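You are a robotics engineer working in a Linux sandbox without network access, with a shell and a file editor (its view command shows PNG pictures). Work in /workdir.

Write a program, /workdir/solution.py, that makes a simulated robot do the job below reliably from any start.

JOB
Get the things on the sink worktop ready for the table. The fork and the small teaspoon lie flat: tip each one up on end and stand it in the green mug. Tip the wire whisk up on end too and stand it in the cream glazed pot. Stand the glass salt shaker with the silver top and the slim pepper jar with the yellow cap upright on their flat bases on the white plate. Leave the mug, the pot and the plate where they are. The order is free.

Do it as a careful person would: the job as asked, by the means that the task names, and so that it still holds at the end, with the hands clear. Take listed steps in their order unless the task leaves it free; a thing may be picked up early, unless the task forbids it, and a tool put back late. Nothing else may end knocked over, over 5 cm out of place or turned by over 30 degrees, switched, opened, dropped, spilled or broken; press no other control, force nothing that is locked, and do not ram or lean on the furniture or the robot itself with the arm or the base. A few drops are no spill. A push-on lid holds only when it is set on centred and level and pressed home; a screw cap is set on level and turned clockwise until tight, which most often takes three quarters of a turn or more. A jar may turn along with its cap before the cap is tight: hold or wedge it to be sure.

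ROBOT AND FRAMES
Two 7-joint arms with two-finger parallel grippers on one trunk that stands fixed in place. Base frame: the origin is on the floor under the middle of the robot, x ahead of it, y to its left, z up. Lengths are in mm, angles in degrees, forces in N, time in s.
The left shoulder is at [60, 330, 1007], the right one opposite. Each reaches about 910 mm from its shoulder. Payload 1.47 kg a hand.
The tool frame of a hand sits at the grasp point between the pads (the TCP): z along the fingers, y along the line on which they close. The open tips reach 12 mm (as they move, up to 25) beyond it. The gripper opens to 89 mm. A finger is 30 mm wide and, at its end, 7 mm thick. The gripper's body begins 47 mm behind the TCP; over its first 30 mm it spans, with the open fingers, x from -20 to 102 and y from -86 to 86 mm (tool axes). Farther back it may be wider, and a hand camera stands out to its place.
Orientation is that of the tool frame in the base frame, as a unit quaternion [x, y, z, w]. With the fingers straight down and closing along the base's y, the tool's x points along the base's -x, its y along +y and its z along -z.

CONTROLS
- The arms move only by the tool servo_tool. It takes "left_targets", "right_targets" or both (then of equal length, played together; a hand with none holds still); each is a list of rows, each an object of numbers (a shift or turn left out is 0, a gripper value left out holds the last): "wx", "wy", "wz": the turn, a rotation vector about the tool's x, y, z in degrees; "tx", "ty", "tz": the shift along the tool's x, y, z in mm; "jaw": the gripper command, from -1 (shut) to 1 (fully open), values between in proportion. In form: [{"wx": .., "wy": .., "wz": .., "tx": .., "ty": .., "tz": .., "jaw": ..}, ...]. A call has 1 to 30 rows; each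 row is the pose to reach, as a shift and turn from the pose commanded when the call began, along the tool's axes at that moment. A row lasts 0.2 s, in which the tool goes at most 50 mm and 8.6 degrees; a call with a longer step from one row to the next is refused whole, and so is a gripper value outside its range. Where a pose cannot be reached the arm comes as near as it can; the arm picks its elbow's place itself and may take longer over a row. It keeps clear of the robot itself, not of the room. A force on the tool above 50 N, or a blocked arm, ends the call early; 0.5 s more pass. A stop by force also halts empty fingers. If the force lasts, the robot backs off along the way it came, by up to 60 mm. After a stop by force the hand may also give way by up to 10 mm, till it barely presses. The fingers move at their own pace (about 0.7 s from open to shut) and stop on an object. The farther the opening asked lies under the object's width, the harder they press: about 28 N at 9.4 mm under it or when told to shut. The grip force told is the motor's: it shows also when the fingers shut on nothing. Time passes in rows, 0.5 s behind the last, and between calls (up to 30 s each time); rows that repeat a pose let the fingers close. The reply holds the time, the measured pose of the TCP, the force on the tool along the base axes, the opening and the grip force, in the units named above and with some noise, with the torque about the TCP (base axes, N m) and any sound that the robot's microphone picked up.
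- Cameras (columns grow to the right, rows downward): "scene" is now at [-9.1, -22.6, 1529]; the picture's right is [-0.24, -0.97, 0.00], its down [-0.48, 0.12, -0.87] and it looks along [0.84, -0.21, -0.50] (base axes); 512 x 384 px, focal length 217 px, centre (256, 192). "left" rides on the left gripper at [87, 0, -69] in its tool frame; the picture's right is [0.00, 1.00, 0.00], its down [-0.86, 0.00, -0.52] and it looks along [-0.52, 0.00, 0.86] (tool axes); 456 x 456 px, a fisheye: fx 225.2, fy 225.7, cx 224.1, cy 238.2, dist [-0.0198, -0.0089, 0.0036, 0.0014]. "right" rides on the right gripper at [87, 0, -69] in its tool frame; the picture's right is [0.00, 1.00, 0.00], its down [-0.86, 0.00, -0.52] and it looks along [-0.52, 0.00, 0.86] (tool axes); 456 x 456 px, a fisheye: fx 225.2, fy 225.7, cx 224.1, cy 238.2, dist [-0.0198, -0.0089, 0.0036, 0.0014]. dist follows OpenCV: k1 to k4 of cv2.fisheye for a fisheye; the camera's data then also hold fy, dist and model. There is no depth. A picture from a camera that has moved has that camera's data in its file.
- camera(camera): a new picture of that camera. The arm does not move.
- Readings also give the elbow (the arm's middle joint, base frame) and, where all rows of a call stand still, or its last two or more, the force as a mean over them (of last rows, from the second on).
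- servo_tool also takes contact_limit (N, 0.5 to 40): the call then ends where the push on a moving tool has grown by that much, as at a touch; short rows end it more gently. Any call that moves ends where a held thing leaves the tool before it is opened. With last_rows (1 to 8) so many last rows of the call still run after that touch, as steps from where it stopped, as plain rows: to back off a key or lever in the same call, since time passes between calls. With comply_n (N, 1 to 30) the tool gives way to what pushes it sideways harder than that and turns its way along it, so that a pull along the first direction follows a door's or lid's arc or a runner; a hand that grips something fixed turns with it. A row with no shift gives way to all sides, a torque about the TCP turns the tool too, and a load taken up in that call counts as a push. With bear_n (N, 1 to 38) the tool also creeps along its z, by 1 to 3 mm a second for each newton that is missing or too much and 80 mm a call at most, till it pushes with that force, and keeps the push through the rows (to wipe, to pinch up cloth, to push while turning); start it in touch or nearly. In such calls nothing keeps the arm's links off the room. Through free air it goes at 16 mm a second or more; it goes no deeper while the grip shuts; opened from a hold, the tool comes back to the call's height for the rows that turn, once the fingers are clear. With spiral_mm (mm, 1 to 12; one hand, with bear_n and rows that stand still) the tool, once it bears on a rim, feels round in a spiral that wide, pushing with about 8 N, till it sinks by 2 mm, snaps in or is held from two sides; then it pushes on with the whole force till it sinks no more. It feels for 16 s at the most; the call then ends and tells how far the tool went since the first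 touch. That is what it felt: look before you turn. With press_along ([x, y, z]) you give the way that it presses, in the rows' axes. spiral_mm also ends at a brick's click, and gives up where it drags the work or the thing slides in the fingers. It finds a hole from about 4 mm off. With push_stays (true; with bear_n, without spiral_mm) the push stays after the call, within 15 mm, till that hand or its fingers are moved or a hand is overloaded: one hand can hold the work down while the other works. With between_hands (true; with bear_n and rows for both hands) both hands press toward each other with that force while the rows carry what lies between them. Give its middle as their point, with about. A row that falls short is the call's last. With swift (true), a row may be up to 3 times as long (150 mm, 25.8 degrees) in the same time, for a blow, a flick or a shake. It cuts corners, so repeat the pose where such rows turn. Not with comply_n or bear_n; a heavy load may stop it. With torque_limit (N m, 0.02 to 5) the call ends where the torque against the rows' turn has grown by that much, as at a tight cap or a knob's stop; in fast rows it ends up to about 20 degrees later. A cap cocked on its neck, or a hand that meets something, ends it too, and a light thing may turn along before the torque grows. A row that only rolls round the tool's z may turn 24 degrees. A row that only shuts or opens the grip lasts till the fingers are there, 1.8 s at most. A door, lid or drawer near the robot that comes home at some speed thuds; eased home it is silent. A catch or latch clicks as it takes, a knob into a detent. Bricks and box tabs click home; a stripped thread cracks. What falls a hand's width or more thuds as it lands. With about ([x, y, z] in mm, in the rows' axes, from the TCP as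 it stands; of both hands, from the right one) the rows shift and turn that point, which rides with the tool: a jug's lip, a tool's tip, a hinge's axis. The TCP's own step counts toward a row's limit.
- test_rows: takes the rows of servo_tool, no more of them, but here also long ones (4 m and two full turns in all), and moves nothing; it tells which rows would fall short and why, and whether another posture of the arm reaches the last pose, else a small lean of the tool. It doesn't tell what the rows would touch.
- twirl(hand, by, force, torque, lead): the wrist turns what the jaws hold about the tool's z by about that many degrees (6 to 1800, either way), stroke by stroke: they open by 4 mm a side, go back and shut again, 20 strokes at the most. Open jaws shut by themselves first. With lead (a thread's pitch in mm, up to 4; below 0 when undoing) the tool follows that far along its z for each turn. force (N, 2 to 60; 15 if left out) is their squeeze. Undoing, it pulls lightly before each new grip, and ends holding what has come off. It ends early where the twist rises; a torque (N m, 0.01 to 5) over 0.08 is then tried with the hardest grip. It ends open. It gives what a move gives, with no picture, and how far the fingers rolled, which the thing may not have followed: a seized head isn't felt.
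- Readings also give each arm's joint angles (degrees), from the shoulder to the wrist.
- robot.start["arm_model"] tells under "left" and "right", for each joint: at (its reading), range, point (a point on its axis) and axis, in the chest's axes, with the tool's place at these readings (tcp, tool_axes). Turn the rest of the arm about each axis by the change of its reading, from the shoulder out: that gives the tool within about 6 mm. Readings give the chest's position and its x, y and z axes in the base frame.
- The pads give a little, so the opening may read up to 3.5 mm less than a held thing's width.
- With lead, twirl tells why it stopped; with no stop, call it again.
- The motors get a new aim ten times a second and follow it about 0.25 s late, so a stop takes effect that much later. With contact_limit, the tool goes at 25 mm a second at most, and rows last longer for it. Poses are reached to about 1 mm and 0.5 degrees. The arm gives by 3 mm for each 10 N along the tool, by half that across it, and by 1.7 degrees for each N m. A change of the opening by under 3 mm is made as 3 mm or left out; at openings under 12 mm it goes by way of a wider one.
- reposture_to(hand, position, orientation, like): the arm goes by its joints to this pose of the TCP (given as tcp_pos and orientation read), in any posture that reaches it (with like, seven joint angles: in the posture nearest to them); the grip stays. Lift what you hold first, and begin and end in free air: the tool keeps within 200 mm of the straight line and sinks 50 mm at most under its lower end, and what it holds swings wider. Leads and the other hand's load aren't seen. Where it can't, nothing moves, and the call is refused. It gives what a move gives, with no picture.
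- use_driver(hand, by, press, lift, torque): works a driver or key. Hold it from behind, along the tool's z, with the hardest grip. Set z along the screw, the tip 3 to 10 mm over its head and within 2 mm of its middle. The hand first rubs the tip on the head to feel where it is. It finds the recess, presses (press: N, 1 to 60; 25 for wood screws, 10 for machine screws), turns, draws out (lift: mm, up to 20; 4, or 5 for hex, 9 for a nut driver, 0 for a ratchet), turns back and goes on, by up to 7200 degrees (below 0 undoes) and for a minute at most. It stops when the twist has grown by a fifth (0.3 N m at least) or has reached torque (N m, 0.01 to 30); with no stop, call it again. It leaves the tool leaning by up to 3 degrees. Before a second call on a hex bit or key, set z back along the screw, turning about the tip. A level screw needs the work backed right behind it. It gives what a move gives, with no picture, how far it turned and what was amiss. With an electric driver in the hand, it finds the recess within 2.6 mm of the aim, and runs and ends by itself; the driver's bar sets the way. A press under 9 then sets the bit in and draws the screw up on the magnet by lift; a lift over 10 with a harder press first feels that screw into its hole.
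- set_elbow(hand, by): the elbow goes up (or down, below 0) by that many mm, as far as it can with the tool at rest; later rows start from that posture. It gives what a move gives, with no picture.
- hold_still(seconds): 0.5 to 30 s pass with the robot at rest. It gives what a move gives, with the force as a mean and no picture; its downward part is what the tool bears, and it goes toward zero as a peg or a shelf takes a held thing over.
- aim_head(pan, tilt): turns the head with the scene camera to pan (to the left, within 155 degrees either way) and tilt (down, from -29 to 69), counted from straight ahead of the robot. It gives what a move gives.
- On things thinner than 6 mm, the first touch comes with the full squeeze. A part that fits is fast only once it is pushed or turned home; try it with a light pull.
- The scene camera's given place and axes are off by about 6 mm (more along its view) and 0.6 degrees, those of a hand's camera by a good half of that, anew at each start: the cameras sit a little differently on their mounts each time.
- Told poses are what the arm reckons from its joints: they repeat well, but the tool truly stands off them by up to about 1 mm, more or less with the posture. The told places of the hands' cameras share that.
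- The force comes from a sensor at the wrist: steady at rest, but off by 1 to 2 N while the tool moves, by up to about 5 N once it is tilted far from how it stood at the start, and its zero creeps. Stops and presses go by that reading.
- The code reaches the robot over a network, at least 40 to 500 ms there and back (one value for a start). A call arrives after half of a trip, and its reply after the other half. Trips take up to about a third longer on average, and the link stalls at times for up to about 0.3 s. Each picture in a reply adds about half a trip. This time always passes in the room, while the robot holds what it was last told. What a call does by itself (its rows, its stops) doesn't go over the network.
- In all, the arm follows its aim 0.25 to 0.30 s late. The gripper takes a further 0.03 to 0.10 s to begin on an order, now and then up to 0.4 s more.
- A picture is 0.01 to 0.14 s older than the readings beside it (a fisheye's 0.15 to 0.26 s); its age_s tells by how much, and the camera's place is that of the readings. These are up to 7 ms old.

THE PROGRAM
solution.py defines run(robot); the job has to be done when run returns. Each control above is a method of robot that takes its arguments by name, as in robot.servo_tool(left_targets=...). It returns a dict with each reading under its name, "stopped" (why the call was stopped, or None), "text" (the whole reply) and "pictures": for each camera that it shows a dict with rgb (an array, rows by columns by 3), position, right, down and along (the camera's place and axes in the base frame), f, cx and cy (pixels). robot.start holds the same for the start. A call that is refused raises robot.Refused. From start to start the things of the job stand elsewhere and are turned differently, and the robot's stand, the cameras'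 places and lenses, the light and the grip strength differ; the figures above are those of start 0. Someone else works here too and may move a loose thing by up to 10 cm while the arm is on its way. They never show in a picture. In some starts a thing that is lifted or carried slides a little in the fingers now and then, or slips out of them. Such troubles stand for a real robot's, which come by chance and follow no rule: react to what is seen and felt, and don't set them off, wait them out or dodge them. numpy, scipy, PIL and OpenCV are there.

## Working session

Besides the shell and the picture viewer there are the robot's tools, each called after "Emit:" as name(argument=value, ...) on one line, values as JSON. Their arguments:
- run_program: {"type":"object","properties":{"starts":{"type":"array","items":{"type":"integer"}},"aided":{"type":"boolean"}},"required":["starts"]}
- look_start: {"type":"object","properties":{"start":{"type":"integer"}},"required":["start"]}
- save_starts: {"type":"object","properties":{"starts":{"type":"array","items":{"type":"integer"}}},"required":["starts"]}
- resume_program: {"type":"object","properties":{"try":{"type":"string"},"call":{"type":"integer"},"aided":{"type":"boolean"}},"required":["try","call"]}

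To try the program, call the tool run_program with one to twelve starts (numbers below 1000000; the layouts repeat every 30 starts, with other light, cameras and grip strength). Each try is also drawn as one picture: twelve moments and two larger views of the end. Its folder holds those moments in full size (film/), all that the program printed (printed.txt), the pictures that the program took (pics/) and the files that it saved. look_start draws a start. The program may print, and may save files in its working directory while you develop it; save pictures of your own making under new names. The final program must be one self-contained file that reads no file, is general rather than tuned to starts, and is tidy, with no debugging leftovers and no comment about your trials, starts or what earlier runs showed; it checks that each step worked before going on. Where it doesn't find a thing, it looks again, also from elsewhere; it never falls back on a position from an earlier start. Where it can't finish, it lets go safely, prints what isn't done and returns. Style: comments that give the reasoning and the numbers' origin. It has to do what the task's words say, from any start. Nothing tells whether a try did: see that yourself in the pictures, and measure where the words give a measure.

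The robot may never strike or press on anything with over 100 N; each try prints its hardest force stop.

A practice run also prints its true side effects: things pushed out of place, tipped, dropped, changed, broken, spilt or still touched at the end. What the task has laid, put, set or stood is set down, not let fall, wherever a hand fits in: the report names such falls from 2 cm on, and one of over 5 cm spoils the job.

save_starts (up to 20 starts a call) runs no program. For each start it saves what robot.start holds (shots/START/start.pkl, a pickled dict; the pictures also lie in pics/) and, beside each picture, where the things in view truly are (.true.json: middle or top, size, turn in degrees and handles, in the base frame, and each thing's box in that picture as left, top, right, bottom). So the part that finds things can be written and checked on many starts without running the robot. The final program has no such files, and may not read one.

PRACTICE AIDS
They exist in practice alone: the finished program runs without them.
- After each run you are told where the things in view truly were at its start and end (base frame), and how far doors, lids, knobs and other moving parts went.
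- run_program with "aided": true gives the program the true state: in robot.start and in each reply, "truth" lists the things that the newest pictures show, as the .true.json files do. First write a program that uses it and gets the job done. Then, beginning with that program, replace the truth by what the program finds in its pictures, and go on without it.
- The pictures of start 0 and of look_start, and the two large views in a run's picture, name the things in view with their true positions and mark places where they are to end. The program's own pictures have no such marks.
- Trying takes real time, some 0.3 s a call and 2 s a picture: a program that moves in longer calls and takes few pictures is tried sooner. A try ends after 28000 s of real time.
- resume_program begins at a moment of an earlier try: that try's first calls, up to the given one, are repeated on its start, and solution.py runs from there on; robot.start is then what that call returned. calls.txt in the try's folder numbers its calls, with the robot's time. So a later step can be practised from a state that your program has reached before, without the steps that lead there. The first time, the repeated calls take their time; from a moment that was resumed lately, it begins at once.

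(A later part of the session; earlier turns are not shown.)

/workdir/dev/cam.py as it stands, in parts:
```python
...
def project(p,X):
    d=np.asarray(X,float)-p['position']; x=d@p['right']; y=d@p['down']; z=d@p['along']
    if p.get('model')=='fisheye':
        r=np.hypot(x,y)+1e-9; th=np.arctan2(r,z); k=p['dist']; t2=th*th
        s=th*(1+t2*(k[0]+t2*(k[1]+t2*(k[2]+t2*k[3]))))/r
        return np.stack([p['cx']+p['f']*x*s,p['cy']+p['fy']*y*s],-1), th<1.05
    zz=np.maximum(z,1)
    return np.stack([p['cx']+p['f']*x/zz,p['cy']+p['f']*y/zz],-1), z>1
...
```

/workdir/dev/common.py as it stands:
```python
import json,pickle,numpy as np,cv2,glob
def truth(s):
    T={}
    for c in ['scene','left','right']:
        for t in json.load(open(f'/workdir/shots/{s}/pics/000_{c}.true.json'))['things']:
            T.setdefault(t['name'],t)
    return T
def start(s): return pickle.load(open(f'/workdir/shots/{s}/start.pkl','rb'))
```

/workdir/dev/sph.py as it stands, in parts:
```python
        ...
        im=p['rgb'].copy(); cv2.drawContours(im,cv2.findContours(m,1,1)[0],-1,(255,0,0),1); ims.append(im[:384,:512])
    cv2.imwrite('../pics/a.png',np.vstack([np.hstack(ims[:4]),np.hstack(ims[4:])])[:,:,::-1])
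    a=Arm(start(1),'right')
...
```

View /workdir/pics/a.png

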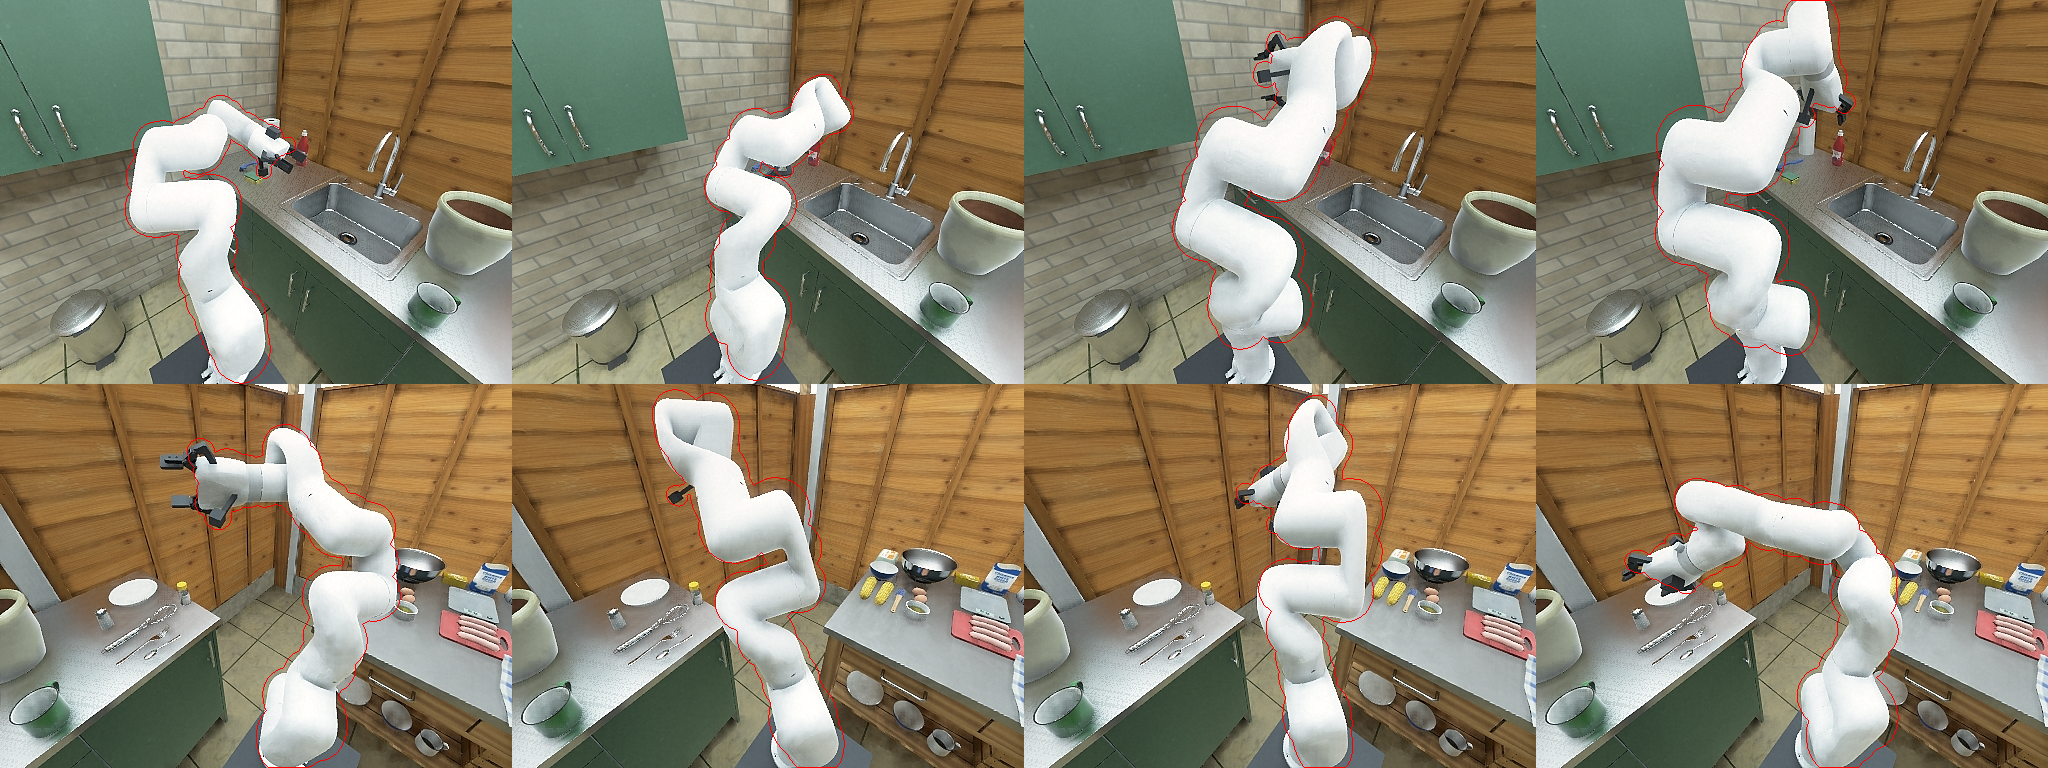

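```bash
mkdir -p /workdir/src; cd /workdir/src; cat > 00_head.py <<'E'
"""Stand fork and teaspoon in the mug, the whisk in the pot, and salt and pepper on the plate.

Everything is in the base frame, in mm and (unless named otherwise) radians.
"""
import cv2
import numpy as np
from scipy.optimize import minimize
from scipy.spatial.transform import Rotation

HANDS = ("left", "right")
EX, EY, EZ = np.eye(3)
TOP = 910.0       # height of the worktop, a standard kitchen height; each pick confirms it by touch
OPEN = 89.0       # the jaws' full opening


# --------------------------------------------------------------------------- small geometry

def unit(v):
    v = np.asarray(v, float)
    return v / np.maximum(np.linalg.norm(v, axis=-1, keepdims=True), 1e-9)


def turn(axis, angle):
    """Rotation matrices about one unit axis, for an array of angles."""
    k = np.cross(np.eye(3), axis)
    a = np.asarray(angle, float)[..., None, None]
    return np.eye(3) + np.sin(a) * k + (1 - np.cos(a)) * (k @ k)


def apply(rot, v):
    return (rot @ np.asarray(v, float)[..., None])[..., 0]


def inverse(rot):
    return np.swapaxes(rot, -1, -2)


def pose(pos, rot):
    """4x4 poses from (arrays of) positions and rotation matrices."""
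    pos, rot = np.asarray(pos, float), np.asarray(rot, float)
    out = np.zeros(np.broadcast_shapes(pos.shape[:-1], rot.shape[:-2]) + (4, 4))
    out[..., :3, :3], out[..., :3, 3], out[..., 3, 3] = rot, pos, 1
    return out


def shifted(frame, by):
    return pose(frame[..., :3, 3] + by, frame[..., :3, :3])


def carried(frame, points):
    """Points (n, 3) given in a frame (or in an array of frames), in base coordinates."""
    return points @ inverse(frame[..., :3, :3]) + frame[..., None, :3, 3]


def between(a, b, n):
    """n poses on the straight way from a (left out) to b."""
    t = np.arange(1, n + 1)[:, None] / n
    spin = Rotation.from_matrix(a[:3, :3].T @ b[:3, :3]).as_rotvec()
    return pose(a[:3, 3] + t * (b[:3, 3] - a[:3, 3]), a[:3, :3] @ Rotation.from_rotvec(t * spin).as_matrix())


def gap_between(a, b):
    """How far two poses lie apart: (mm, degrees)."""
    angle = Rotation.from_matrix(a[:3, :3].T @ b[:3, :3]).magnitude()
    return np.linalg.norm(a[:3, 3] - b[:3, 3]), np.degrees(angle)


def heading(angle):
    angle = np.asarray(angle, float)
    return np.stack([np.cos(angle), np.sin(angle), 0 * angle], -1)


def grid(*axes):
    """All combinations of the given values, one flat array for each."""
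    return [a.ravel() for a in np.meshgrid(*axes, indexing="ij")]


def hand_turn(yaw, tilt):
    """Fingers tilted from straight down toward the heading yaw; the camera trails at tilt 0."""
    return turn(EZ, yaw) @ turn(EY, np.pi - np.asarray(tilt, float))


E
cat > 10_arm.py <<'E'
# --------------------------------------------------------------------------- the arms

# Balls that enclose an arm standing straight up, measured in side views of the robot:
# link, then x, y (outward) and z from the shoulder, then radius. The links zigzag well off their axes.
ARM_BALLS = np.array([
    (1, 0, -75, 55, 58), (1, 0, -75, 110, 60), (1, 0, -5, 110, 58),
    (2, 0, 0, 170, 52), (2, 15, -10, 230, 52), (2, 52, -25, 293, 52), (2, 52, 20, 293, 50),
    (3, 52, 68, 293, 50), (3, 15, 78, 340, 48), (3, -22, 70, 388, 54), (3, -25, 5, 388, 56),
    (3, -25, 0, 445, 54), (4, -25, 0, 500, 54), (4, -25, 25, 555, 52), (4, -25, 45, 600, 46),
    (4, -25, 42, 636, 48), (5, -25, -22, 636, 48), (5, -65, -15, 636, 50), (5, -101, 0, 640, 52),
    (5, -101, 0, 690, 52)], float)
# The gripper's body and camera in the tool frame: x, y, z, radius.
BODY_BALLS = np.array([(0, 0, -150, 52), (0, 12, -114, 50), (0, -12, -114, 50), (0, 22, -73, 27),
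                       (0, -22, -73, 27), (88, 0, -82, 28), (58, 0, -105, 18)], float)
# Joint ranges used, in degrees. They stay inside the true ones, since the servo swings the elbow
# far round when a joint nears its end; joint 4 is straight at 23 degrees.
JOINT_RANGE = np.radians([(-150, 150), (-60, 100), (-160, 160), (35, 155), (-163, 163), (-82, 155), (-165, 165)])


def tip_reach(width):
    """How far the tips stand beyond the TCP: a parabola through 12 mm when open and 25 at the most."""
    return 25.1 - (width - 20.0) ** 2 / 370.0


def hand_balls(width):
    """Balls round the gripper at an opening: fingers 30 mm wide, 7 mm thick at the tip, then flaring."""
    y, z = width / 2, tip_reach(width)
    finger = np.array([(-11, y + 3.5, z - 4, 4), (0, y + 3.5, z - 4, 4), (11, y + 3.5, z - 4, 4),
                       (-8, y + 6, z - 16, 8), (8, y + 6, z - 16, 8), (-8, y + 7, z - 30, 8),
                       (8, y + 7, z - 30, 8), (0, y + 14, z - 48, 18), (0, 45 + 0.19 * width, -62, 25)])
    return np.vstack([BODY_BALLS, finger, finger * [1, -1, 1, 1]])


class Arm:
    """Kinematics of one arm, from the model that the robot tells."""

    def __init__(self, start, hand):
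        model = start["arm_model"][hand]
        chest = pose(start["chest position"], np.array(start["chest axes"]).T)
        self.side = 1 if hand == "left" else -1
        self.points = carried(chest, np.array(model["point"]))
        self.axes = unit(np.array(model["axis"]) @ chest[:3, :3].T)
        tool = chest @ pose(model["tcp"], Rotation.from_matrix(np.array(model["tool_axes"]).T).as_matrix())
        # Restate the model at all joints zero, where the axes lie along z and y in turn.
        links = self.links(-np.radians(model["at"]))
        self.points = np.array([carried(f, p[None])[0] for f, p in zip(links, self.points)])
        self.axes = np.array([f[:3, :3] @ a for f, a in zip(links, self.axes)])
        self.tool = links[6] @ tool
        self.shoulder = self.points[0]

    def links(self, q):
        frames, frame = [], np.eye(4)
        for i in range(7):
            rot = turn(self.axes[i], q[..., i])
            frame = frame @ pose(self.points[i] - rot @ self.points[i], rot)
            frames.append(frame)
        return frames

    def forward(self, q):
        return self.links(q)[6] @ self.tool

    def balls(self, q):
        """Centres of ARM_BALLS, and the tool's pose."""
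        links = self.links(q)
        local = self.shoulder + ARM_BALLS[:, 1:4] * [1, self.side, 1]
        parts = [carried(links[k], local[ARM_BALLS[:, 0] == k]) for k in range(1, 6)]
        return np.concatenate(parts, -2), links[6] @ self.tool

    def solve(self, tools, step=5.0):
        """All postures for tool poses (n, 4, 4), with joint 7 tried every `step` degrees.

        With joint 7 given, the wrist's centre is known, and the rest follows in closed form.
        Returns the index of the pose for each posture, and the postures.
        """
        sign = np.sign(self.axes[:, 1] + self.axes[:, 2])
        upper, fore = self.points[3] - self.shoulder, self.points[4] - self.points[3]
        index, t7 = grid(np.arange(len(tools)), np.radians(np.arange(-160, 161, step)))
        r6 = tools[index, :3, :3] @ self.tool[:3, :3].T @ turn(EZ, -t7)
        wrist = tools[index, :3, 3] - r6 @ (self.tool[:3, 3] - self.points[4]) - self.shoulder
        cos = ((wrist ** 2).sum(-1) - upper @ upper - fore @ fore) / (2 * np.linalg.norm(upper) * np.linalg.norm(fore))
        t4 = np.arctan2(upper[0], upper[2]) - np.arctan2(fore[0], fore[2]) + np.arccos(np.clip(cos, -1, 1))
        v, w = turn(EY, -t4) @ upper + fore, apply(inverse(r6), wrist)
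        keep = (t4 > JOINT_RANGE[3, 0]) & (np.abs(w[:, 1]) < np.abs(v[:, 0]))
        index, t7, r6, t4, v, w = (a[keep] for a in (index, t7, r6, t4, v, w))
        found = []
        roll = np.arcsin(-w[:, 1] / v[:, 0])
        for t5 in (roll, np.pi - roll):
            t6 = np.arctan2(v[:, 0] * np.cos(t5), v[:, 2]) - np.arctan2(w[:, 0], w[:, 2])
            r3 = r6 @ turn(EY, -t6) @ turn(EZ, -t5) @ turn(EY, -t4)
            t1, t3 = np.arctan2(r3[:, 1, 2], r3[:, 0, 2]), np.arctan2(r3[:, 2, 1], -r3[:, 2, 0])
            t2 = np.arccos(np.clip(r3[:, 2, 2], -1, 1))
            found.append(np.stack([t1, t2, t3, t4, t5, t6, t7], -1))
            found.append(np.stack([t1 + np.pi, -t2, t3 + np.pi, t4, t5, t6, t7], -1))
        q = (np.concatenate(found) * sign + np.pi) % (2 * np.pi) - np.pi
        keep = joint_room(q) > 0
        return np.tile(index, 4)[keep], q[keep]

    def follow(self, q, tools):
        """The postures that the servo takes along tool poses: it moves the joints as little as it can.

        Returns None where the way leaves the arm's reach or the joint ranges.
        """
        path = []
        for goal in tools:
            for _ in range(6):
                links = self.links(q)
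                now = links[6] @ self.tool
                error = np.r_[(goal[:3, 3] - now[:3, 3]) / 300,
                              Rotation.from_matrix(goal[:3, :3] @ now[:3, :3].T).as_rotvec()]
                if np.linalg.norm(error) < 1e-3:
                    break
                frames = np.array(links)
                axes = apply(frames[:, :3, :3], self.axes)
                lever = now[:3, 3] - apply(frames[:, :3, :3], self.points) - frames[:, :3, 3]
                jac = np.hstack([np.cross(axes, lever) / 300, axes]).T
                q = q + jac.T @ np.linalg.solve(jac @ jac.T + 1e-4 * np.eye(6), error)
            else:
                return None
            if joint_room(q) < -np.radians(3):
                return None
            path.append(q)
        return np.array(path)


def joint_room(q):
    return np.minimum(q - JOINT_RANGE[:, 0], JOINT_RANGE[:, 1] - q).min(-1)


E
cd ..; cat > dev/lib.py <<'E'
import glob
def source(upto='99'):
    return ''.join(open(f).read() for f in sorted(glob.glob('/workdir/src/*.py')) if f.split('/')[-1][:2]<=upto)
E
cd dev; python3 -c "
from common import *; import lib; exec(lib.source())
np.set_printoptions(precision=1,suppress=True,linewidth=150)
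d=start(1); A={h:Arm(d,h) for h in HANDS}
JOINT_RANGE[6]=[-3.1,3.1]
for h,q0,q1 in (('right',[40.6,10.1,-0.5,74.4,0.2,95.8,-169.8],[37.5,2.9,-2.1,83.4,0.3,93.7,-174.4]),('left',[34.2,-6.6,7.2,61.9,1.1,124.5,-138],[30.7,-2,3.1,71,.3,111,-146.2]),('left',[-1.0, -14.3, 10.8, 83.4, 2.6, 110.6, -169.5],[6.8, -2.1, 21.2, 126.9, 0.8, 55.1, -152.4])):
    a=A[h]; q0=np.radians(q0); print(np.degrees(a.follow(q0,between(a.forward(q0),a.forward(np.radians(q1)),20))[-1]),q1)
import time; t=time.time(); T=np.array([a.forward(q0)]*1000); i,q=a.solve(T); print(time.time()-t,len(q),np.abs(a.forward(q)-T[0]).max())
"
```

```text
[  37.9    2.9   -2.5   83.4    0.3   93.7 -174.4] [37.5, 2.9, -2.1, 83.4, 0.3, 93.7, -174.4]
[  30.9   -2.     2.9   71.     0.3  111.  -146.2] [30.7, -2, 3.1, 71, 0.3, 111, -146.2]
[   4.3   -2.1   23.6  126.9    0.9   55.1 -152.5] [6.8, -2.1, 21.2, 126.9, 0.8, 55.1, -152.4]
0.08259224891662598 35000 0.15909942962963441
```

```bash
cd /workdir/dev; cat > wall.py <<'E'
from common import *; from cam import *
L=pickle.load(open('../runs/005_start1/pics.pkl','rb')); L0=pickle.load(open('../runs/004_start1/pics.pkl','rb'))
def rect(p,f,us,vs,lab):
    U,V=np.meshgrid(us,vs); uv,ok=project(p,f(U,V)); im=cv2.remap(p['rgb'],uv[...,0].astype('f4'),uv[...,1].astype('f4'),cv2.INTER_CUBIC); im[~ok]=0
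    for i,u in enumerate(us):
        if u%100==0: cv2.line(im,(i,0),(i,len(vs)),(0,200,255)); cv2.putText(im,str(u),(i,10),0,.35,(255,0,0))
    for i,u in enumerate(vs):
        if u%100==0: cv2.line(im,(0,i),(len(us),i),(0,200,255)); cv2.putText(im,str(u),(0,i),0,.35,(255,0,0))
    return im
us=np.arange(200,1400,2); vs=np.arange(1500,800,-2)
row1=[rect(p,lambda U,V:np.stack([U,U*0-430,V],-1),us,vs,'') for p in (L[0],L[6],L[8])]
vs2=np.arange(250,-450,-2)
row2=[rect(p,lambda U,V:np.stack([U,V,U*0+910],-1),us,vs2,'') for p in (L0[0],L0[5],L[5])]
cv2.imwrite('../pics/a.png',np.vstack([np.hstack(row1),np.hstack(row2)])[:,:,::-1])
E
python3 wall.py
```

```text
(no output)
```

View /workdir/pics/a.png

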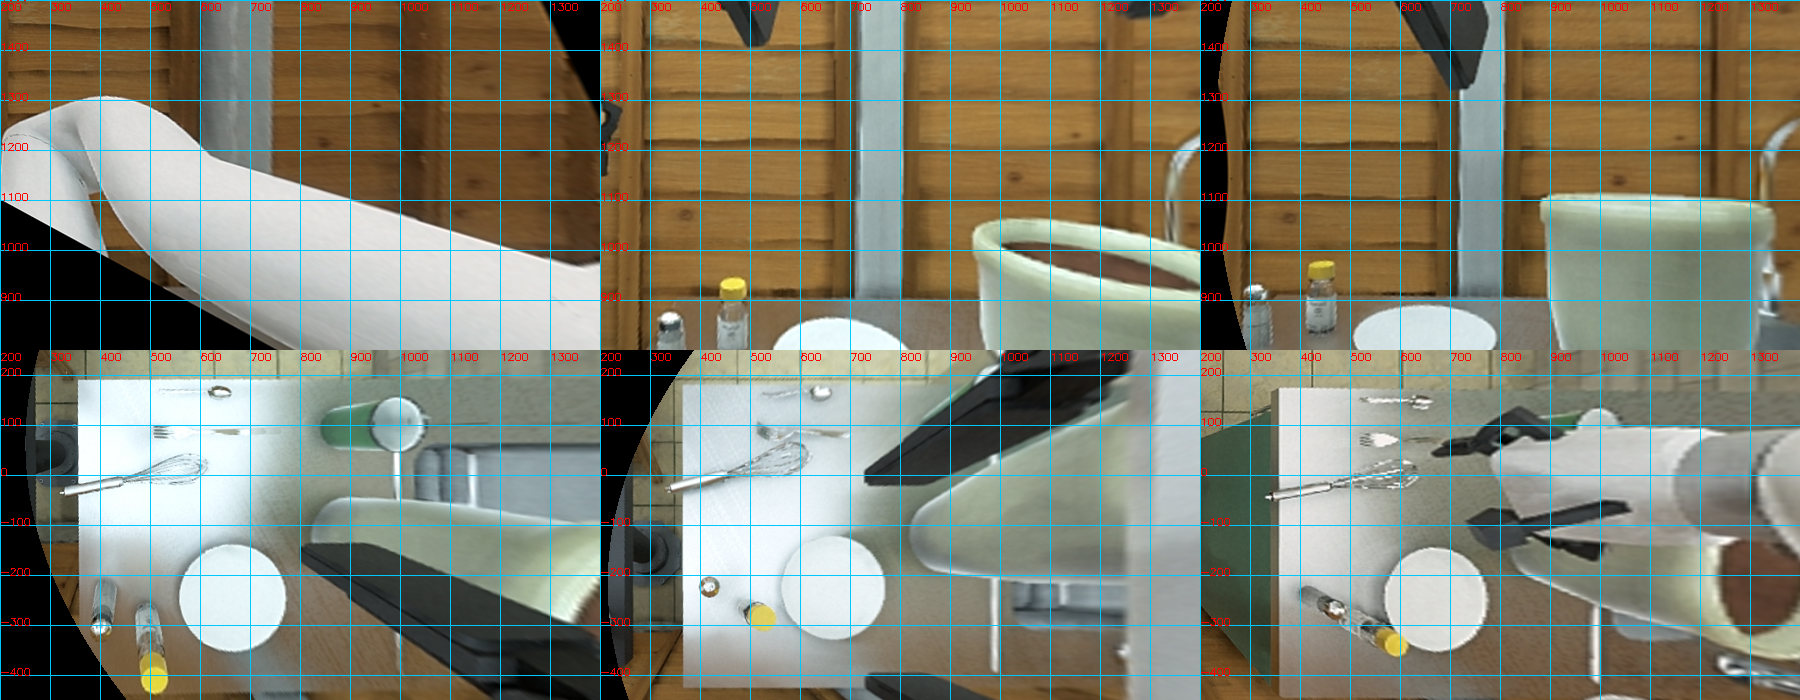

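```bash
cd /workdir/src; cat > 30_room.py <<'E'
# --------------------------------------------------------------------------- the room

DEPTH = 610.0     # the worktop from its front edge to its back edge
FREE_LENGTH = 620.0   # from the worktop's end to the sink's rim
FENCE_GAP = 35.0  # the fence's posts stand 40 mm behind the worktop; 5 mm allow for error


class Room:
    """What the arm has to keep clear of.

    The worktop's frame has its origin at the free front corner, x toward the fence, y toward the sink.
    """

    def __init__(self, worktop, drums=(), rods=()):
        self.worktop = worktop
        tap = carried(worktop, np.array([[480.0, 910.0, 0.0]]))[0]
        # Upright drums (x, y, radius, top): the tap with its spout, the robot's neck and head, and
        # the room beside each shoulder, where a laden table may stand.
        fixed = [(tap[0], tap[1], 150, 1300), (-40, 0, 120, 1650), (-50, 850, 380, 1100), (-50, -850, 380, 1100)]
        self.drums = np.array(fixed + list(drums), np.float32)
        # Rods with round ends: both ends and the radius.
        self.rods = np.array(list(rods), np.float32).reshape(-1, 7)

    def on_top(self, points):
        """How far points lie inside the free part of the worktop, seen from above."""
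        local = (points - self.worktop[:3, 3]) @ self.worktop[:3, :3]
        x, y = local[..., 0], local[..., 1]
        return np.minimum(np.minimum(x, DEPTH - x), np.minimum(y, FREE_LENGTH - y))

    def clearance(self, centres, radii, top=True):
        """The smallest gap of each set of balls (..., n, 3) to the room."""
        p = centres.astype(np.float32)
        x, y, z = p[..., 0], p[..., 1], p[..., 2]
        gap = DEPTH + FENCE_GAP - (p - self.worktop[:3, 3]) @ self.worktop[:3, 0]
        if top:
            gap = np.minimum(gap, z - TOP)
        for cx, cy, radius, height in self.drums:
            out, over = np.hypot(x - cx, y - cy) - radius, z - height
            inside = np.minimum(np.maximum(out, over), 0)
            gap = np.minimum(gap, np.hypot(np.maximum(out, 0), np.maximum(over, 0)) + inside)
        for rod in self.rods:
            gap = np.minimum(gap, rod_distance(p, rod[:3], rod[3:6]) - rod[6])
        return (gap - radii).min(-1)


def rod_distance(points, a, b):
    d, along = points - a, b - a
    t = np.clip(d @ along / (along @ along + 1e-6), 0, 1)
    d = d - t[..., None] * along
    return np.sqrt(np.einsum("...i,...i", d, d))


def arm_rods(arm, q):
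    """A resting arm as a few rods, for the other one to keep clear of."""
    centres, tool = arm.balls(q)
    hand = carried(tool, np.array([(0, 0, -150), (0, 0, -40), (88, 0, -82), (0, 60, -20), (0, -60, -20)], float))
    pairs = [(centres[0], centres[1], 62), (centres[2], centres[5], 58), (centres[5], centres[7], 52),
             (centres[7], centres[9], 56), (centres[10], centres[16], 58), (centres[15], centres[18], 54),
             (centres[18], hand[0], 54), (hand[0], hand[1], 60), (hand[0], hand[2], 32), (hand[3], hand[4], 42)]
    return [np.r_[a, b, r] for a, b, r in pairs]


# --------------------------------------------------------------------------- free moves

class Body:
    """An arm with its jaws at some opening and, perhaps, a load (balls in the tool frame)."""

    def __init__(self, arm, room, width, load=None):
        self.arm, self.room, self.load = arm, room, load
        self.hand = hand_balls(width)

    def arm_clearance(self, q):
        centres, tool = self.arm.balls(q)
        return self._arm_clearance(centres, tool)

    def _arm_clearance(self, centres, tool):
        gap = self.room.clearance(centres, ARM_BALLS[:, 4])
        # The camera can fold back onto the arm's own links up to the forearm.
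        camera = carried(tool, BODY_BALLS[5:6, :3])
        own = np.linalg.norm(centres[..., :15, :] - camera, axis=-1) - ARM_BALLS[:15, 4] - BODY_BALLS[5, 3]
        return np.minimum(gap, own.min(-1))

    def hand_clearance(self, tools, touching=False):
        """With `touching`, the fingers may reach the worktop; the gripper's body never may."""
        centres = carried(tools, self.hand[:, :3])
        gap = self.room.clearance(centres, self.hand[:, 3], top=not touching)
        big = self.hand[:, 3] > 15
        return np.minimum(gap, (centres[..., big, 2] - self.hand[big, 3] - TOP).min(-1))

    def clearance(self, q):
        """The smallest gap of arm, hand and load, and the tool's pose."""
        centres, tool = self.arm.balls(q)
        gap = np.minimum(self._arm_clearance(centres, tool), self.hand_clearance(tool))
        if self.load is not None:
            load = carried(tool, self.load[:, :3])
            gap = np.minimum(gap, self.room.clearance(load, self.load[:, 3]))
            own = np.linalg.norm(load[..., None, :] - centres[..., None, :16, :], axis=-1)
            gap = np.minimum(gap, (own - self.load[:, 3:] - ARM_BALLS[:16, 4]).min((-1, -2)))
        return gap, tool


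def find_route(body, start, goal, upright=None, seed=0):
    """Postures to pass through, joined by straight lines in joint space; None if no way is found.

    Two via points are moved about by the cross-entropy method until the way is short and clear.
    A load is kept over the worktop, and the tool's axis `upright`, if given, near the vertical.
    """
    wanted, least = 30.0, 12.0
    ends = body.clearance(np.array([start, goal]))[0]
    weight = np.array([1, 1, 0.8, 0.8, 0.4, 0.4, 0.3])

    def judge(ways, steps):
        t = (np.arange(steps) + 0.5)[:, None] / steps
        q = (ways[:, :-1, None] + t * np.diff(ways, axis=1)[:, :, None]).reshape(len(ways), -1, 7)
        gap, tool = body.clearance(q)
        # Next to an end that is itself tight, the gap need only grow as the arm leaves it.
        eased = np.minimum(ends[0] + 25 * np.linalg.norm(q - start, axis=-1),
                           ends[1] + 25 * np.linalg.norm(q - goal, axis=-1)) - 3
        fault = np.maximum(np.minimum(least, eased) - gap, 0).max(1)
        cost = np.linalg.norm(np.diff(ways, axis=1) * weight, axis=-1).sum(1)
        cost += 0.05 * np.maximum(np.minimum(wanted, eased) - gap, 0).max(1)
        if body.load is not None:
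            middle = carried(tool, body.load[:, :3].mean(0)[None])[..., 0, :]
            cost += 0.02 * np.maximum(40 - body.room.on_top(middle), 0).mean(1)
            cost += 0.004 * (middle[..., 2] - TOP).mean(1)
        if upright is not None:
            tilt = np.degrees(np.arccos(np.clip(apply(tool[..., :3, :3], upright)[..., 2], -1, 1))).max(1)
            cost += 0.03 * tilt
            fault = np.maximum(fault, tilt - 25)
        return cost + 0.3 * fault + 2 * (fault > 0), fault

    def is_clear(way):
        steps = int(np.abs(np.diff(way, axis=0)).max() / 0.015) + 2
        return judge(way[None], steps)[1][0] <= 0

    straight = np.array([start, goal])
    if is_clear(straight) and (body.load is None or np.abs(goal - start).max() < 0.3):
        return straight
    rng = np.random.default_rng(seed)
    for spread, steps in ((0.2, 8), (0.45, 12), (0.8, 16)):
        mean = start + np.array([[1 / 3], [2 / 3]]) * (goal - start)
        sigma, best = np.full((2, 7), spread), mean
        for _ in range(14):
            # Half of the scatter moves both via points together, which lifts a whole stretch.
            via = mean + sigma * (rng.normal(size=(90, 2, 7)) + rng.normal(size=(90, 1, 7))) / np.sqrt(2)
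            via[0] = best
            via = np.clip(via, *JOINT_RANGE.T)
            ways = np.concatenate([np.broadcast_to(start, (90, 1, 7)), via, np.broadcast_to(goal, (90, 1, 7))], 1)
            order = np.argsort(judge(ways, steps)[0])[:14]
            best, mean = via[order[0]], via[order].mean(0)
            sigma = 0.4 * sigma + 0.6 * via[order].std(0) + 0.005
        for way in ways[order[:5]]:
            if is_clear(way):
                return way
    return None


E
cat > 40_rig.py <<'E'
# --------------------------------------------------------------------------- driving the robot

class Setback(Exception):
    """A step did not go as planned; the job looks again and tries anew."""


class Rig:
    """The robot's controls, with poses as 4x4 matrices and the last readings at hand."""

    def __init__(self, robot):
        self.robot = robot
        self.now = dict(robot.start)
        self.arms = {hand: Arm(robot.start, hand) for hand in HANDS}

    def _note(self, reply):
        self.now.update(reply)
        return reply["stopped"]

    def joints(self, hand):
        return np.radians(self.now[hand + "_joint angles"])

    def tool(self, hand):
        return pose(self.now[hand + "_tcp_pos"], Rotation.from_quat(self.now[hand + "_orientation"]).as_matrix())

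    def width(self, hand):
        return self.now[hand + "_grip_width"]

    def force(self, hand):
        return np.array(self.now[hand + "_contact_force"])

    def rest(self, seconds=0.5):
        self._note(self.robot.hold_still(seconds=seconds))

    def jaws(self, hand, width):
        """Sets the opening; 0 shuts with the full grip. Repeated rows let the fingers settle."""
        row = {"jaw": float(np.clip(2 * width / OPEN - 1, -1, 1))}
        return self._note(self.robot.servo_tool(**{hand + "_targets": [row] * 3}))

    def line(self, hand, goal, step=20.0, touch=None):
        """Moves straight to a pose by `step` mm a row; with `touch` (N) it ends at a contact.

        Returns why it stopped early, or None.
        """
        limit = {} if touch is None else {"contact_limit": touch}
        while True:
            here = self.tool(hand)
            shift = here[:3, :3].T @ (goal[:3, 3] - here[:3, 3])
            spin = Rotation.from_matrix(here[:3, :3].T @ goal[:3, :3]).as_rotvec(degrees=True)
            count = int(max(np.linalg.norm(shift) / step, np.linalg.norm(spin) / 5)) + 1
            rows = [dict(zip(("tx", "ty", "tz", "wx", "wy", "wz"), (np.r_[shift, spin] * k / count).tolist()))
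                    for k in range(1, min(count, 30) + 1)]
            stopped = self._note(self.robot.servo_tool(**{hand + "_targets": rows}, **limit))
            if stopped or count <= 30:
                return stopped
            if np.linalg.norm(self.tool(hand)[:3, 3] - here[:3, 3]) < 10 * step * (np.linalg.norm(spin) < 150):
                return "the arm fell short"

    def swing(self, hand, goal, splits=2):
        """Moves straight in joint space; a move that the robot refuses is tried in halves."""
        tool = self.arms[hand].forward(goal)
        try:
            stopped = self._note(self.robot.reposture_to(
                hand=hand, position=tool[:3, 3].tolist(), like=np.degrees(goal).tolist(),
                orientation=Rotation.from_matrix(tool[:3, :3]).as_quat().tolist()))
        except self.robot.Refused as refusal:
            if splits == 0:
                raise Setback(f"the {hand} arm refused a move: {refusal}")
            self.swing(hand, (self.joints(hand) + goal) / 2, splits - 1)
            return self.swing(hand, goal, splits - 1)
        if stopped:
            raise Setback(stopped)

    def travel(self, hand, way):
        """Follows a route in legs so short that the robot has no cause to seek a way of its own."""
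        arm = self.arms[hand]
        t = np.linspace(0, 1, 9)[:, None]
        for a, b in zip(way[:-1], way[1:]):
            for legs in range(1, 6):
                stops = a + np.linspace(0, 1, legs + 1)[:, None] * (b - a)
                tcp = arm.forward(stops[:-1, None] + t * (b - a) / legs)[..., :3, 3]
                astray = np.linalg.norm(tcp - (tcp[:, :1] + t * (tcp[:, -1:] - tcp[:, :1])), axis=-1).max()
                sunk = (np.minimum(tcp[:, 0, 2], tcp[:, -1, 2]) - tcp[..., 2].min(1)).max()
                if astray < 100 and sunk < 25:     # half of what reposture_to allows itself
                    break
            for stop in stops[1:]:
                self.swing(hand, stop)

    def picture(self, camera):
        return self.robot.camera(camera=camera)["pictures"][camera]


E
cd ..; cat > dev/build.py <<'E'
import sys,lib
src=lib.source(sys.argv[1])
for f in sys.argv[2:]: src+=open('/workdir/dev/'+f).read()
open('/workdir/solution.py','w').write(src)
E
cat > dev/exp_shapes.py <<'E'
import pickle
def run(robot):
    rig=Rig(robot); T={t['name']:t for t in robot.start['truth']}; log=[]
    print(robot.start['truth'])
    wt=pose([340,182,TOP],turn(EZ,-np.pi/2))
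    drums=[(*T['glazed plant pot']['centre'][:2],110,1125),(*T['enamel mug']['centre'][:2],75,990),(*T['side plate']['top'][:2],100,935),(*T['salt shaker']['centre'][:2],22,1000),(*T['spice jar']['centre'][:2],22,1015)]
    w=T['whisk']; c=np.array(w['centre']); u=heading(np.radians(w['yaw']))
    def look(h,X,az,el,dist,tag):
        o='left' if h=='right' else 'right'
        room=Room(wt,drums,[np.r_[c-u*120,c+u*120,30]]+arm_rods(rig.arms[o],rig.joints(o))); b=Body(rig.arms[h],room,OPEN)
        d=heading(np.radians(az))*np.cos(np.radians(el))-EZ*np.sin(np.radians(el)); cam=np.array(X)-d*dist
        yaw,tilt=grid(np.radians(np.arange(0,360,10)),np.radians(np.arange(-60,120,10))); R=hand_turn(yaw,tilt)
        tools=pose(cam-apply(R,[87,0,-69]),R); off=np.degrees(np.arccos(apply(R,unit([-.3,0,.95]))@d)); k=(off<22)&(b.hand_clearance(tools)>10)
        i,q=b.arm.solve(tools[k]); g=b.arm_clearance(q) if len(q) else q[:,0]; 
        if not (g>15).any(): print('none',tag); return
        cost=np.linalg.norm(q-rig.joints(h),axis=1)+off[k][i]*.1+100*(g<15); way=find_route(b,rig.joints(h),q[np.argmin(cost)])
        if way is None: print('no way',tag); return
        try: rig.travel(h,way)
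        except Setback as e: print('setback',tag,e)
        print(tag,len(way),np.degrees(way[-1]-rig.joints(h)).round(1))
        rig.rest(); p=dict(rig.picture(h)); p['tag']=tag; log.append(p)
    for n in('fork','teaspoon','whisk'):
        t=T[n]; h='right' if n=='whisk' else 'left'
        look(h,t['centre'],0,89,190,n+' top')
        for s in(90,-90): look('left',t['centre'],t['yaw']+s,20,230,n+' side')
    look('left',T['enamel mug']['centre'],-20,65,220,'mug top'); look('left',T['enamel mug']['centre'],-30,20,220,'mug side')
    look('left',T['glazed plant pot']['centre'],-50,5,400,'pot side')
    look('left',T['salt shaker']['centre'],-90,15,230,'salt side')
    look('left',[450,250,910],0,80,300,'away')
    look('right',T['spice jar']['centre'],-60,45,190,'jar side'); look('right',T['salt shaker']['centre'],0,45,190,'salt side');look('right',T['side plate']['top'],0,40,260,'plate')
    look('right',T['glazed plant pot']['centre'],0,65,380,'pot top')
    pickle.dump((T,log),open('pics.pkl','wb'))
E
python3 dev/build.py 40 exp_shapes.py
```

```text
(no output)
```

Emit:
run_program(starts=[23], aided=true)

```text
start 23: the program ran to its end; ended at 67 s after 51 calls; force stops 0; side effects: none; picture: runs/007_start23/film.png
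truly, at the start (base frame, mm): teaspoon middle [435.0, 114.0, 917.0], turned -24.0 degrees; enamel mug middle [862.0, 88.0, 950.0], turned 89.0 degrees; fork middle [681.0, 81.0, 921.0], turned 113.0 degrees; whisk middle [540.0, -103.0, 937.0], turned -180.0 degrees; glazed plant pot middle [867.0, -308.0, 1017.0], turned -157.0 degrees; spice jar middle [409.0, -333.0, 960.0], turned -55.0 degrees; side plate top [590.0, -293.0, 916.0], turned 90.0 degrees; salt shaker middle [396.0, -191.0, 954.0], turned 19.0 degrees; lid middle [409.0, -333.0, 1004.0], turned -55.0 degrees
truly, at the end (base frame, mm): teaspoon middle [435.0, 114.0, 917.0], turned -24.0 degrees; enamel mug middle [862.0, 88.0, 950.0], turned 89.0 degrees; fork middle [681.0, 81.0, 921.0], turned 113.0 degrees; whisk middle [540.0, -103.0, 937.0], turned -180.0 degrees; glazed plant pot middle [867.0, -308.0, 1017.0], turned -157.0 degrees; spice jar middle [409.0, -333.0, 960.0], turned -55.0 degrees; side plate top [590.0, -293.0, 916.0], turned 90.0 degrees; salt shaker middle [396.0, -191.0, 954.0], turned 19.0 degrees; side plate middle [590.0, -293.0, 920.0], turned 90.0 degrees; lid middle [409.0, -333.0, 1004.0], turned -55.0 degrees
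[{'name': 'teaspoon', 'centre': [435.0, 114.0, 917.0], 'size': [140.0, 29.0, 14.0], 'yaw': -24.0, 'tilt': 0, 'foot_top_z': [910.0, 924.0], 'handles': [[417.0, 122.0, 917.0]]}, {'name': 'enamel mug', 'centre': [862.0, 88.0, 950.0], 'size': [118.0, 86.0, 80.0], 'yaw': 89.0, 'tilt': 0, 'foot_top_z': [910.0, 990.0], 'handles': [[864.0, 145.0, 961.0]]}, {'name': 'fork', 'centre': [681.0, 81.0, 921.0], 'size': [195.0, 25.0, 22.0], 'yaw': 113.0, 'tilt': 0, 'foot_top_z': [910.0, 932.0], 'handles': [[692.0, 56.0, 917.0]]}, {'name': 'whisk', 'centre': [540.0, -103.0, 937.0], 'size': [289.0, 56.0, 53.0], 'yaw': -180.0, 'tilt': 0, 'foot_top_z': [910.0, 963.0], 'handles': [[620.0, -101.0, 924.0]]}, {'name': 'glazed plant pot', 'centre': [867.0, -308.0, 1017.0], 'size': [216.0, 211.0, 215.0], 'yaw': -157.0, 'tilt': 0, 'foot_top_z': [910.0, 1125.0]}, {'name': 'spice jar', 'centre': [409.0, -333.0, 960.0], 'size': [43.0, 43.0, 100.0], 'yaw': -55.0, 'tilt': 0, 'foot_top_z': [910.0, 1010.0]}, {'name': 'side plate', 'top': [590.0, -293.0, 916.0], 'size': [117.0, 117.0], 'yaw': 90.0}, {'name': 'salt shaker', 'centre': [396.0, -191.0, 954.0], 'size': [42.0, 42.0, 88.0], 'yaw': 19.0, 'tilt': 0, 'foot_top_z': [910.0, 998.0]}, {'name': 'lid', 'centre': [409.0, -333.0, 1004.0], 'size': [39.0, 39.0, 18.0], 'yaw': -55.0, 'tilt': 0, 'foot_top_z': [995.0, 1013.0]}]
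fork top 2 [ 0.2 -0.1 -0.2  0.   0.  -0.1  0.2]
none fork side
fork side 2 [-2.   0.3  2.2 -0.3 -0.1  0.6  0.1]
teaspoon top 2 [ 1.7  0.3 -1.6 -0.3 -0.6  0.   0.2]
teaspoon side 2 [-1.6  0.4  2.1 -0.3 -0.4  0.6  0.2]
teaspoon side 2 [ 2.9  0.2 -3.3 -0.   0.4  0.3 -0.6]
whisk top 2 [ 1.7 -0.2 -2.6  0.5  1.2 -0.2 -0.9]
whisk side 2 [-2.9 -0.   3.2  0.2 -0.2 -0.2  0.2]
none whisk side
mug top 2 [-0.7  0.   0.8 -0.1 -0.8  0.3  0.6]
mug side 2 [-0.8 -0.1  1.  -0.1 -1.  -0.1  0.5]
none pot side
salt side 2 [ 0.7 -0.  -0.5 -0.  -0.2 -0.2  0.3]
away 2 [ 1.3  0.3 -0.5 -0.3 -1.   0.4  1.1]
jar side 2 [-1.2  0.3  1.  -0.3  0.5  0.2 -0.3]
salt side 2 [-2.9 -0.7  2.1 -0.1  2.8  0.1 -2.1]
plate 2 [-0.2 -0.1  0.3  0.1 -0.2  0.   0.4]
pot top 4 [ 3.3  0.1 -3.5  0.1  0.3  0.  -0. ]
```

```bash
cd /workdir/dev; cat > shp.py <<'E'
from common import *; from cam import *
T,L=pickle.load(open('../runs/007_start23/pics.pkl','rb'))
def rect(p,c,e1,e2,a,b,s=3,st=10):
    us=np.arange(a[0]*s,a[1]*s)/s; vs=np.arange(b[1]*s,b[0]*s,-1)/s; U,V=np.meshgrid(us,vs)
    uv,ok=project(p,np.array(c)+U[...,None]*e1+V[...,None]*e2); im=cv2.remap(p['rgb'],uv[...,0].astype('f4'),uv[...,1].astype('f4'),cv2.INTER_CUBIC)
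    for i,u in enumerate(us):
        if u%st==0:
            im[::4,i]=(0,120,255)
            if u%(2*st)==0: cv2.putText(im,str(int(u)),(i,10),0,.35,(255,0,0))
    for i,u in enumerate(vs):
        if u%st==0: im[i,::4]=(0,120,255); cv2.putText(im,str(int(u)),(0,i),0,.35,(255,0,0))
    return im
Z=np.array([0,0,1.]); ims=[]
for p in L:
    n=p['tag'].split()[0]
    if n not in('fork','teaspoon','whisk'): continue
    t=T[n]; a=np.radians(t['yaw']); u=np.array([np.cos(a),np.sin(a),0]); v=np.cross(Z,u)
    if 'top' in p['tag']: ims.append(rect(p,[*t['centre'][:2],{'fork':920,'teaspoon':917,'whisk':930}[n]],u,v,(-155,155),(-35,35)))
    else: ims.append(rect(p,[*t['centre'][:2],910],u,Z,(-155,155),(-10,60)))
ims.append(ims[0]*0); A=np.vstack([np.hstack(ims[i:i+2]) for i in range(0,8,2)])
ims=[]; P={}
for p in L: P.setdefault(p['tag'],[]).append(p)
def side(p,c,a,b,s,st=10):
    d=np.array([*c[:2],0])-p['position']; d[2]=0; d/=np.linalg.norm(d); return rect(p,[*c[:2],910],np.cross(d,Z),Z,a,b,s,st)
m=T['enamel mug']; mc=np.array(m['centre'])-16*np.array([np.cos(np.radians(m['yaw'])),np.sin(np.radians(m['yaw'])),0]); X,Y=np.eye(3)[:2]
ims=[side(P['mug side'][0],mc,(-55,55),(-15,115),3),rect(P['mug top'][0],[*mc[:2],990],X,Y,(-55,55),(-65,65)),side(P['salt side'][0],T['salt shaker']['centre'],(-30,30),(-15,115),3),side(P['salt side'][0],T['spice jar']['centre'],(-30,30),(-15,115),3),
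 rect(P['pot top'][0],[*T['glazed plant pot']['centre'][:2],1125],X,Y,(-130,130),(-130,130),1.5,20),rect(P['plate'][0],[*T['side plate']['top'][:2],930],X,Y,(-130,130),(-130,130),1.5,20)]
B=np.hstack(ims); B=cv2.copyMakeBorder(B,0,0,0,A.shape[1]-B.shape[1],0)
cv2.imwrite('../pics/a.png',np.vstack([A,B])[:,:,::-1])
E
python3 shp.py
```

```text
(no output)
```

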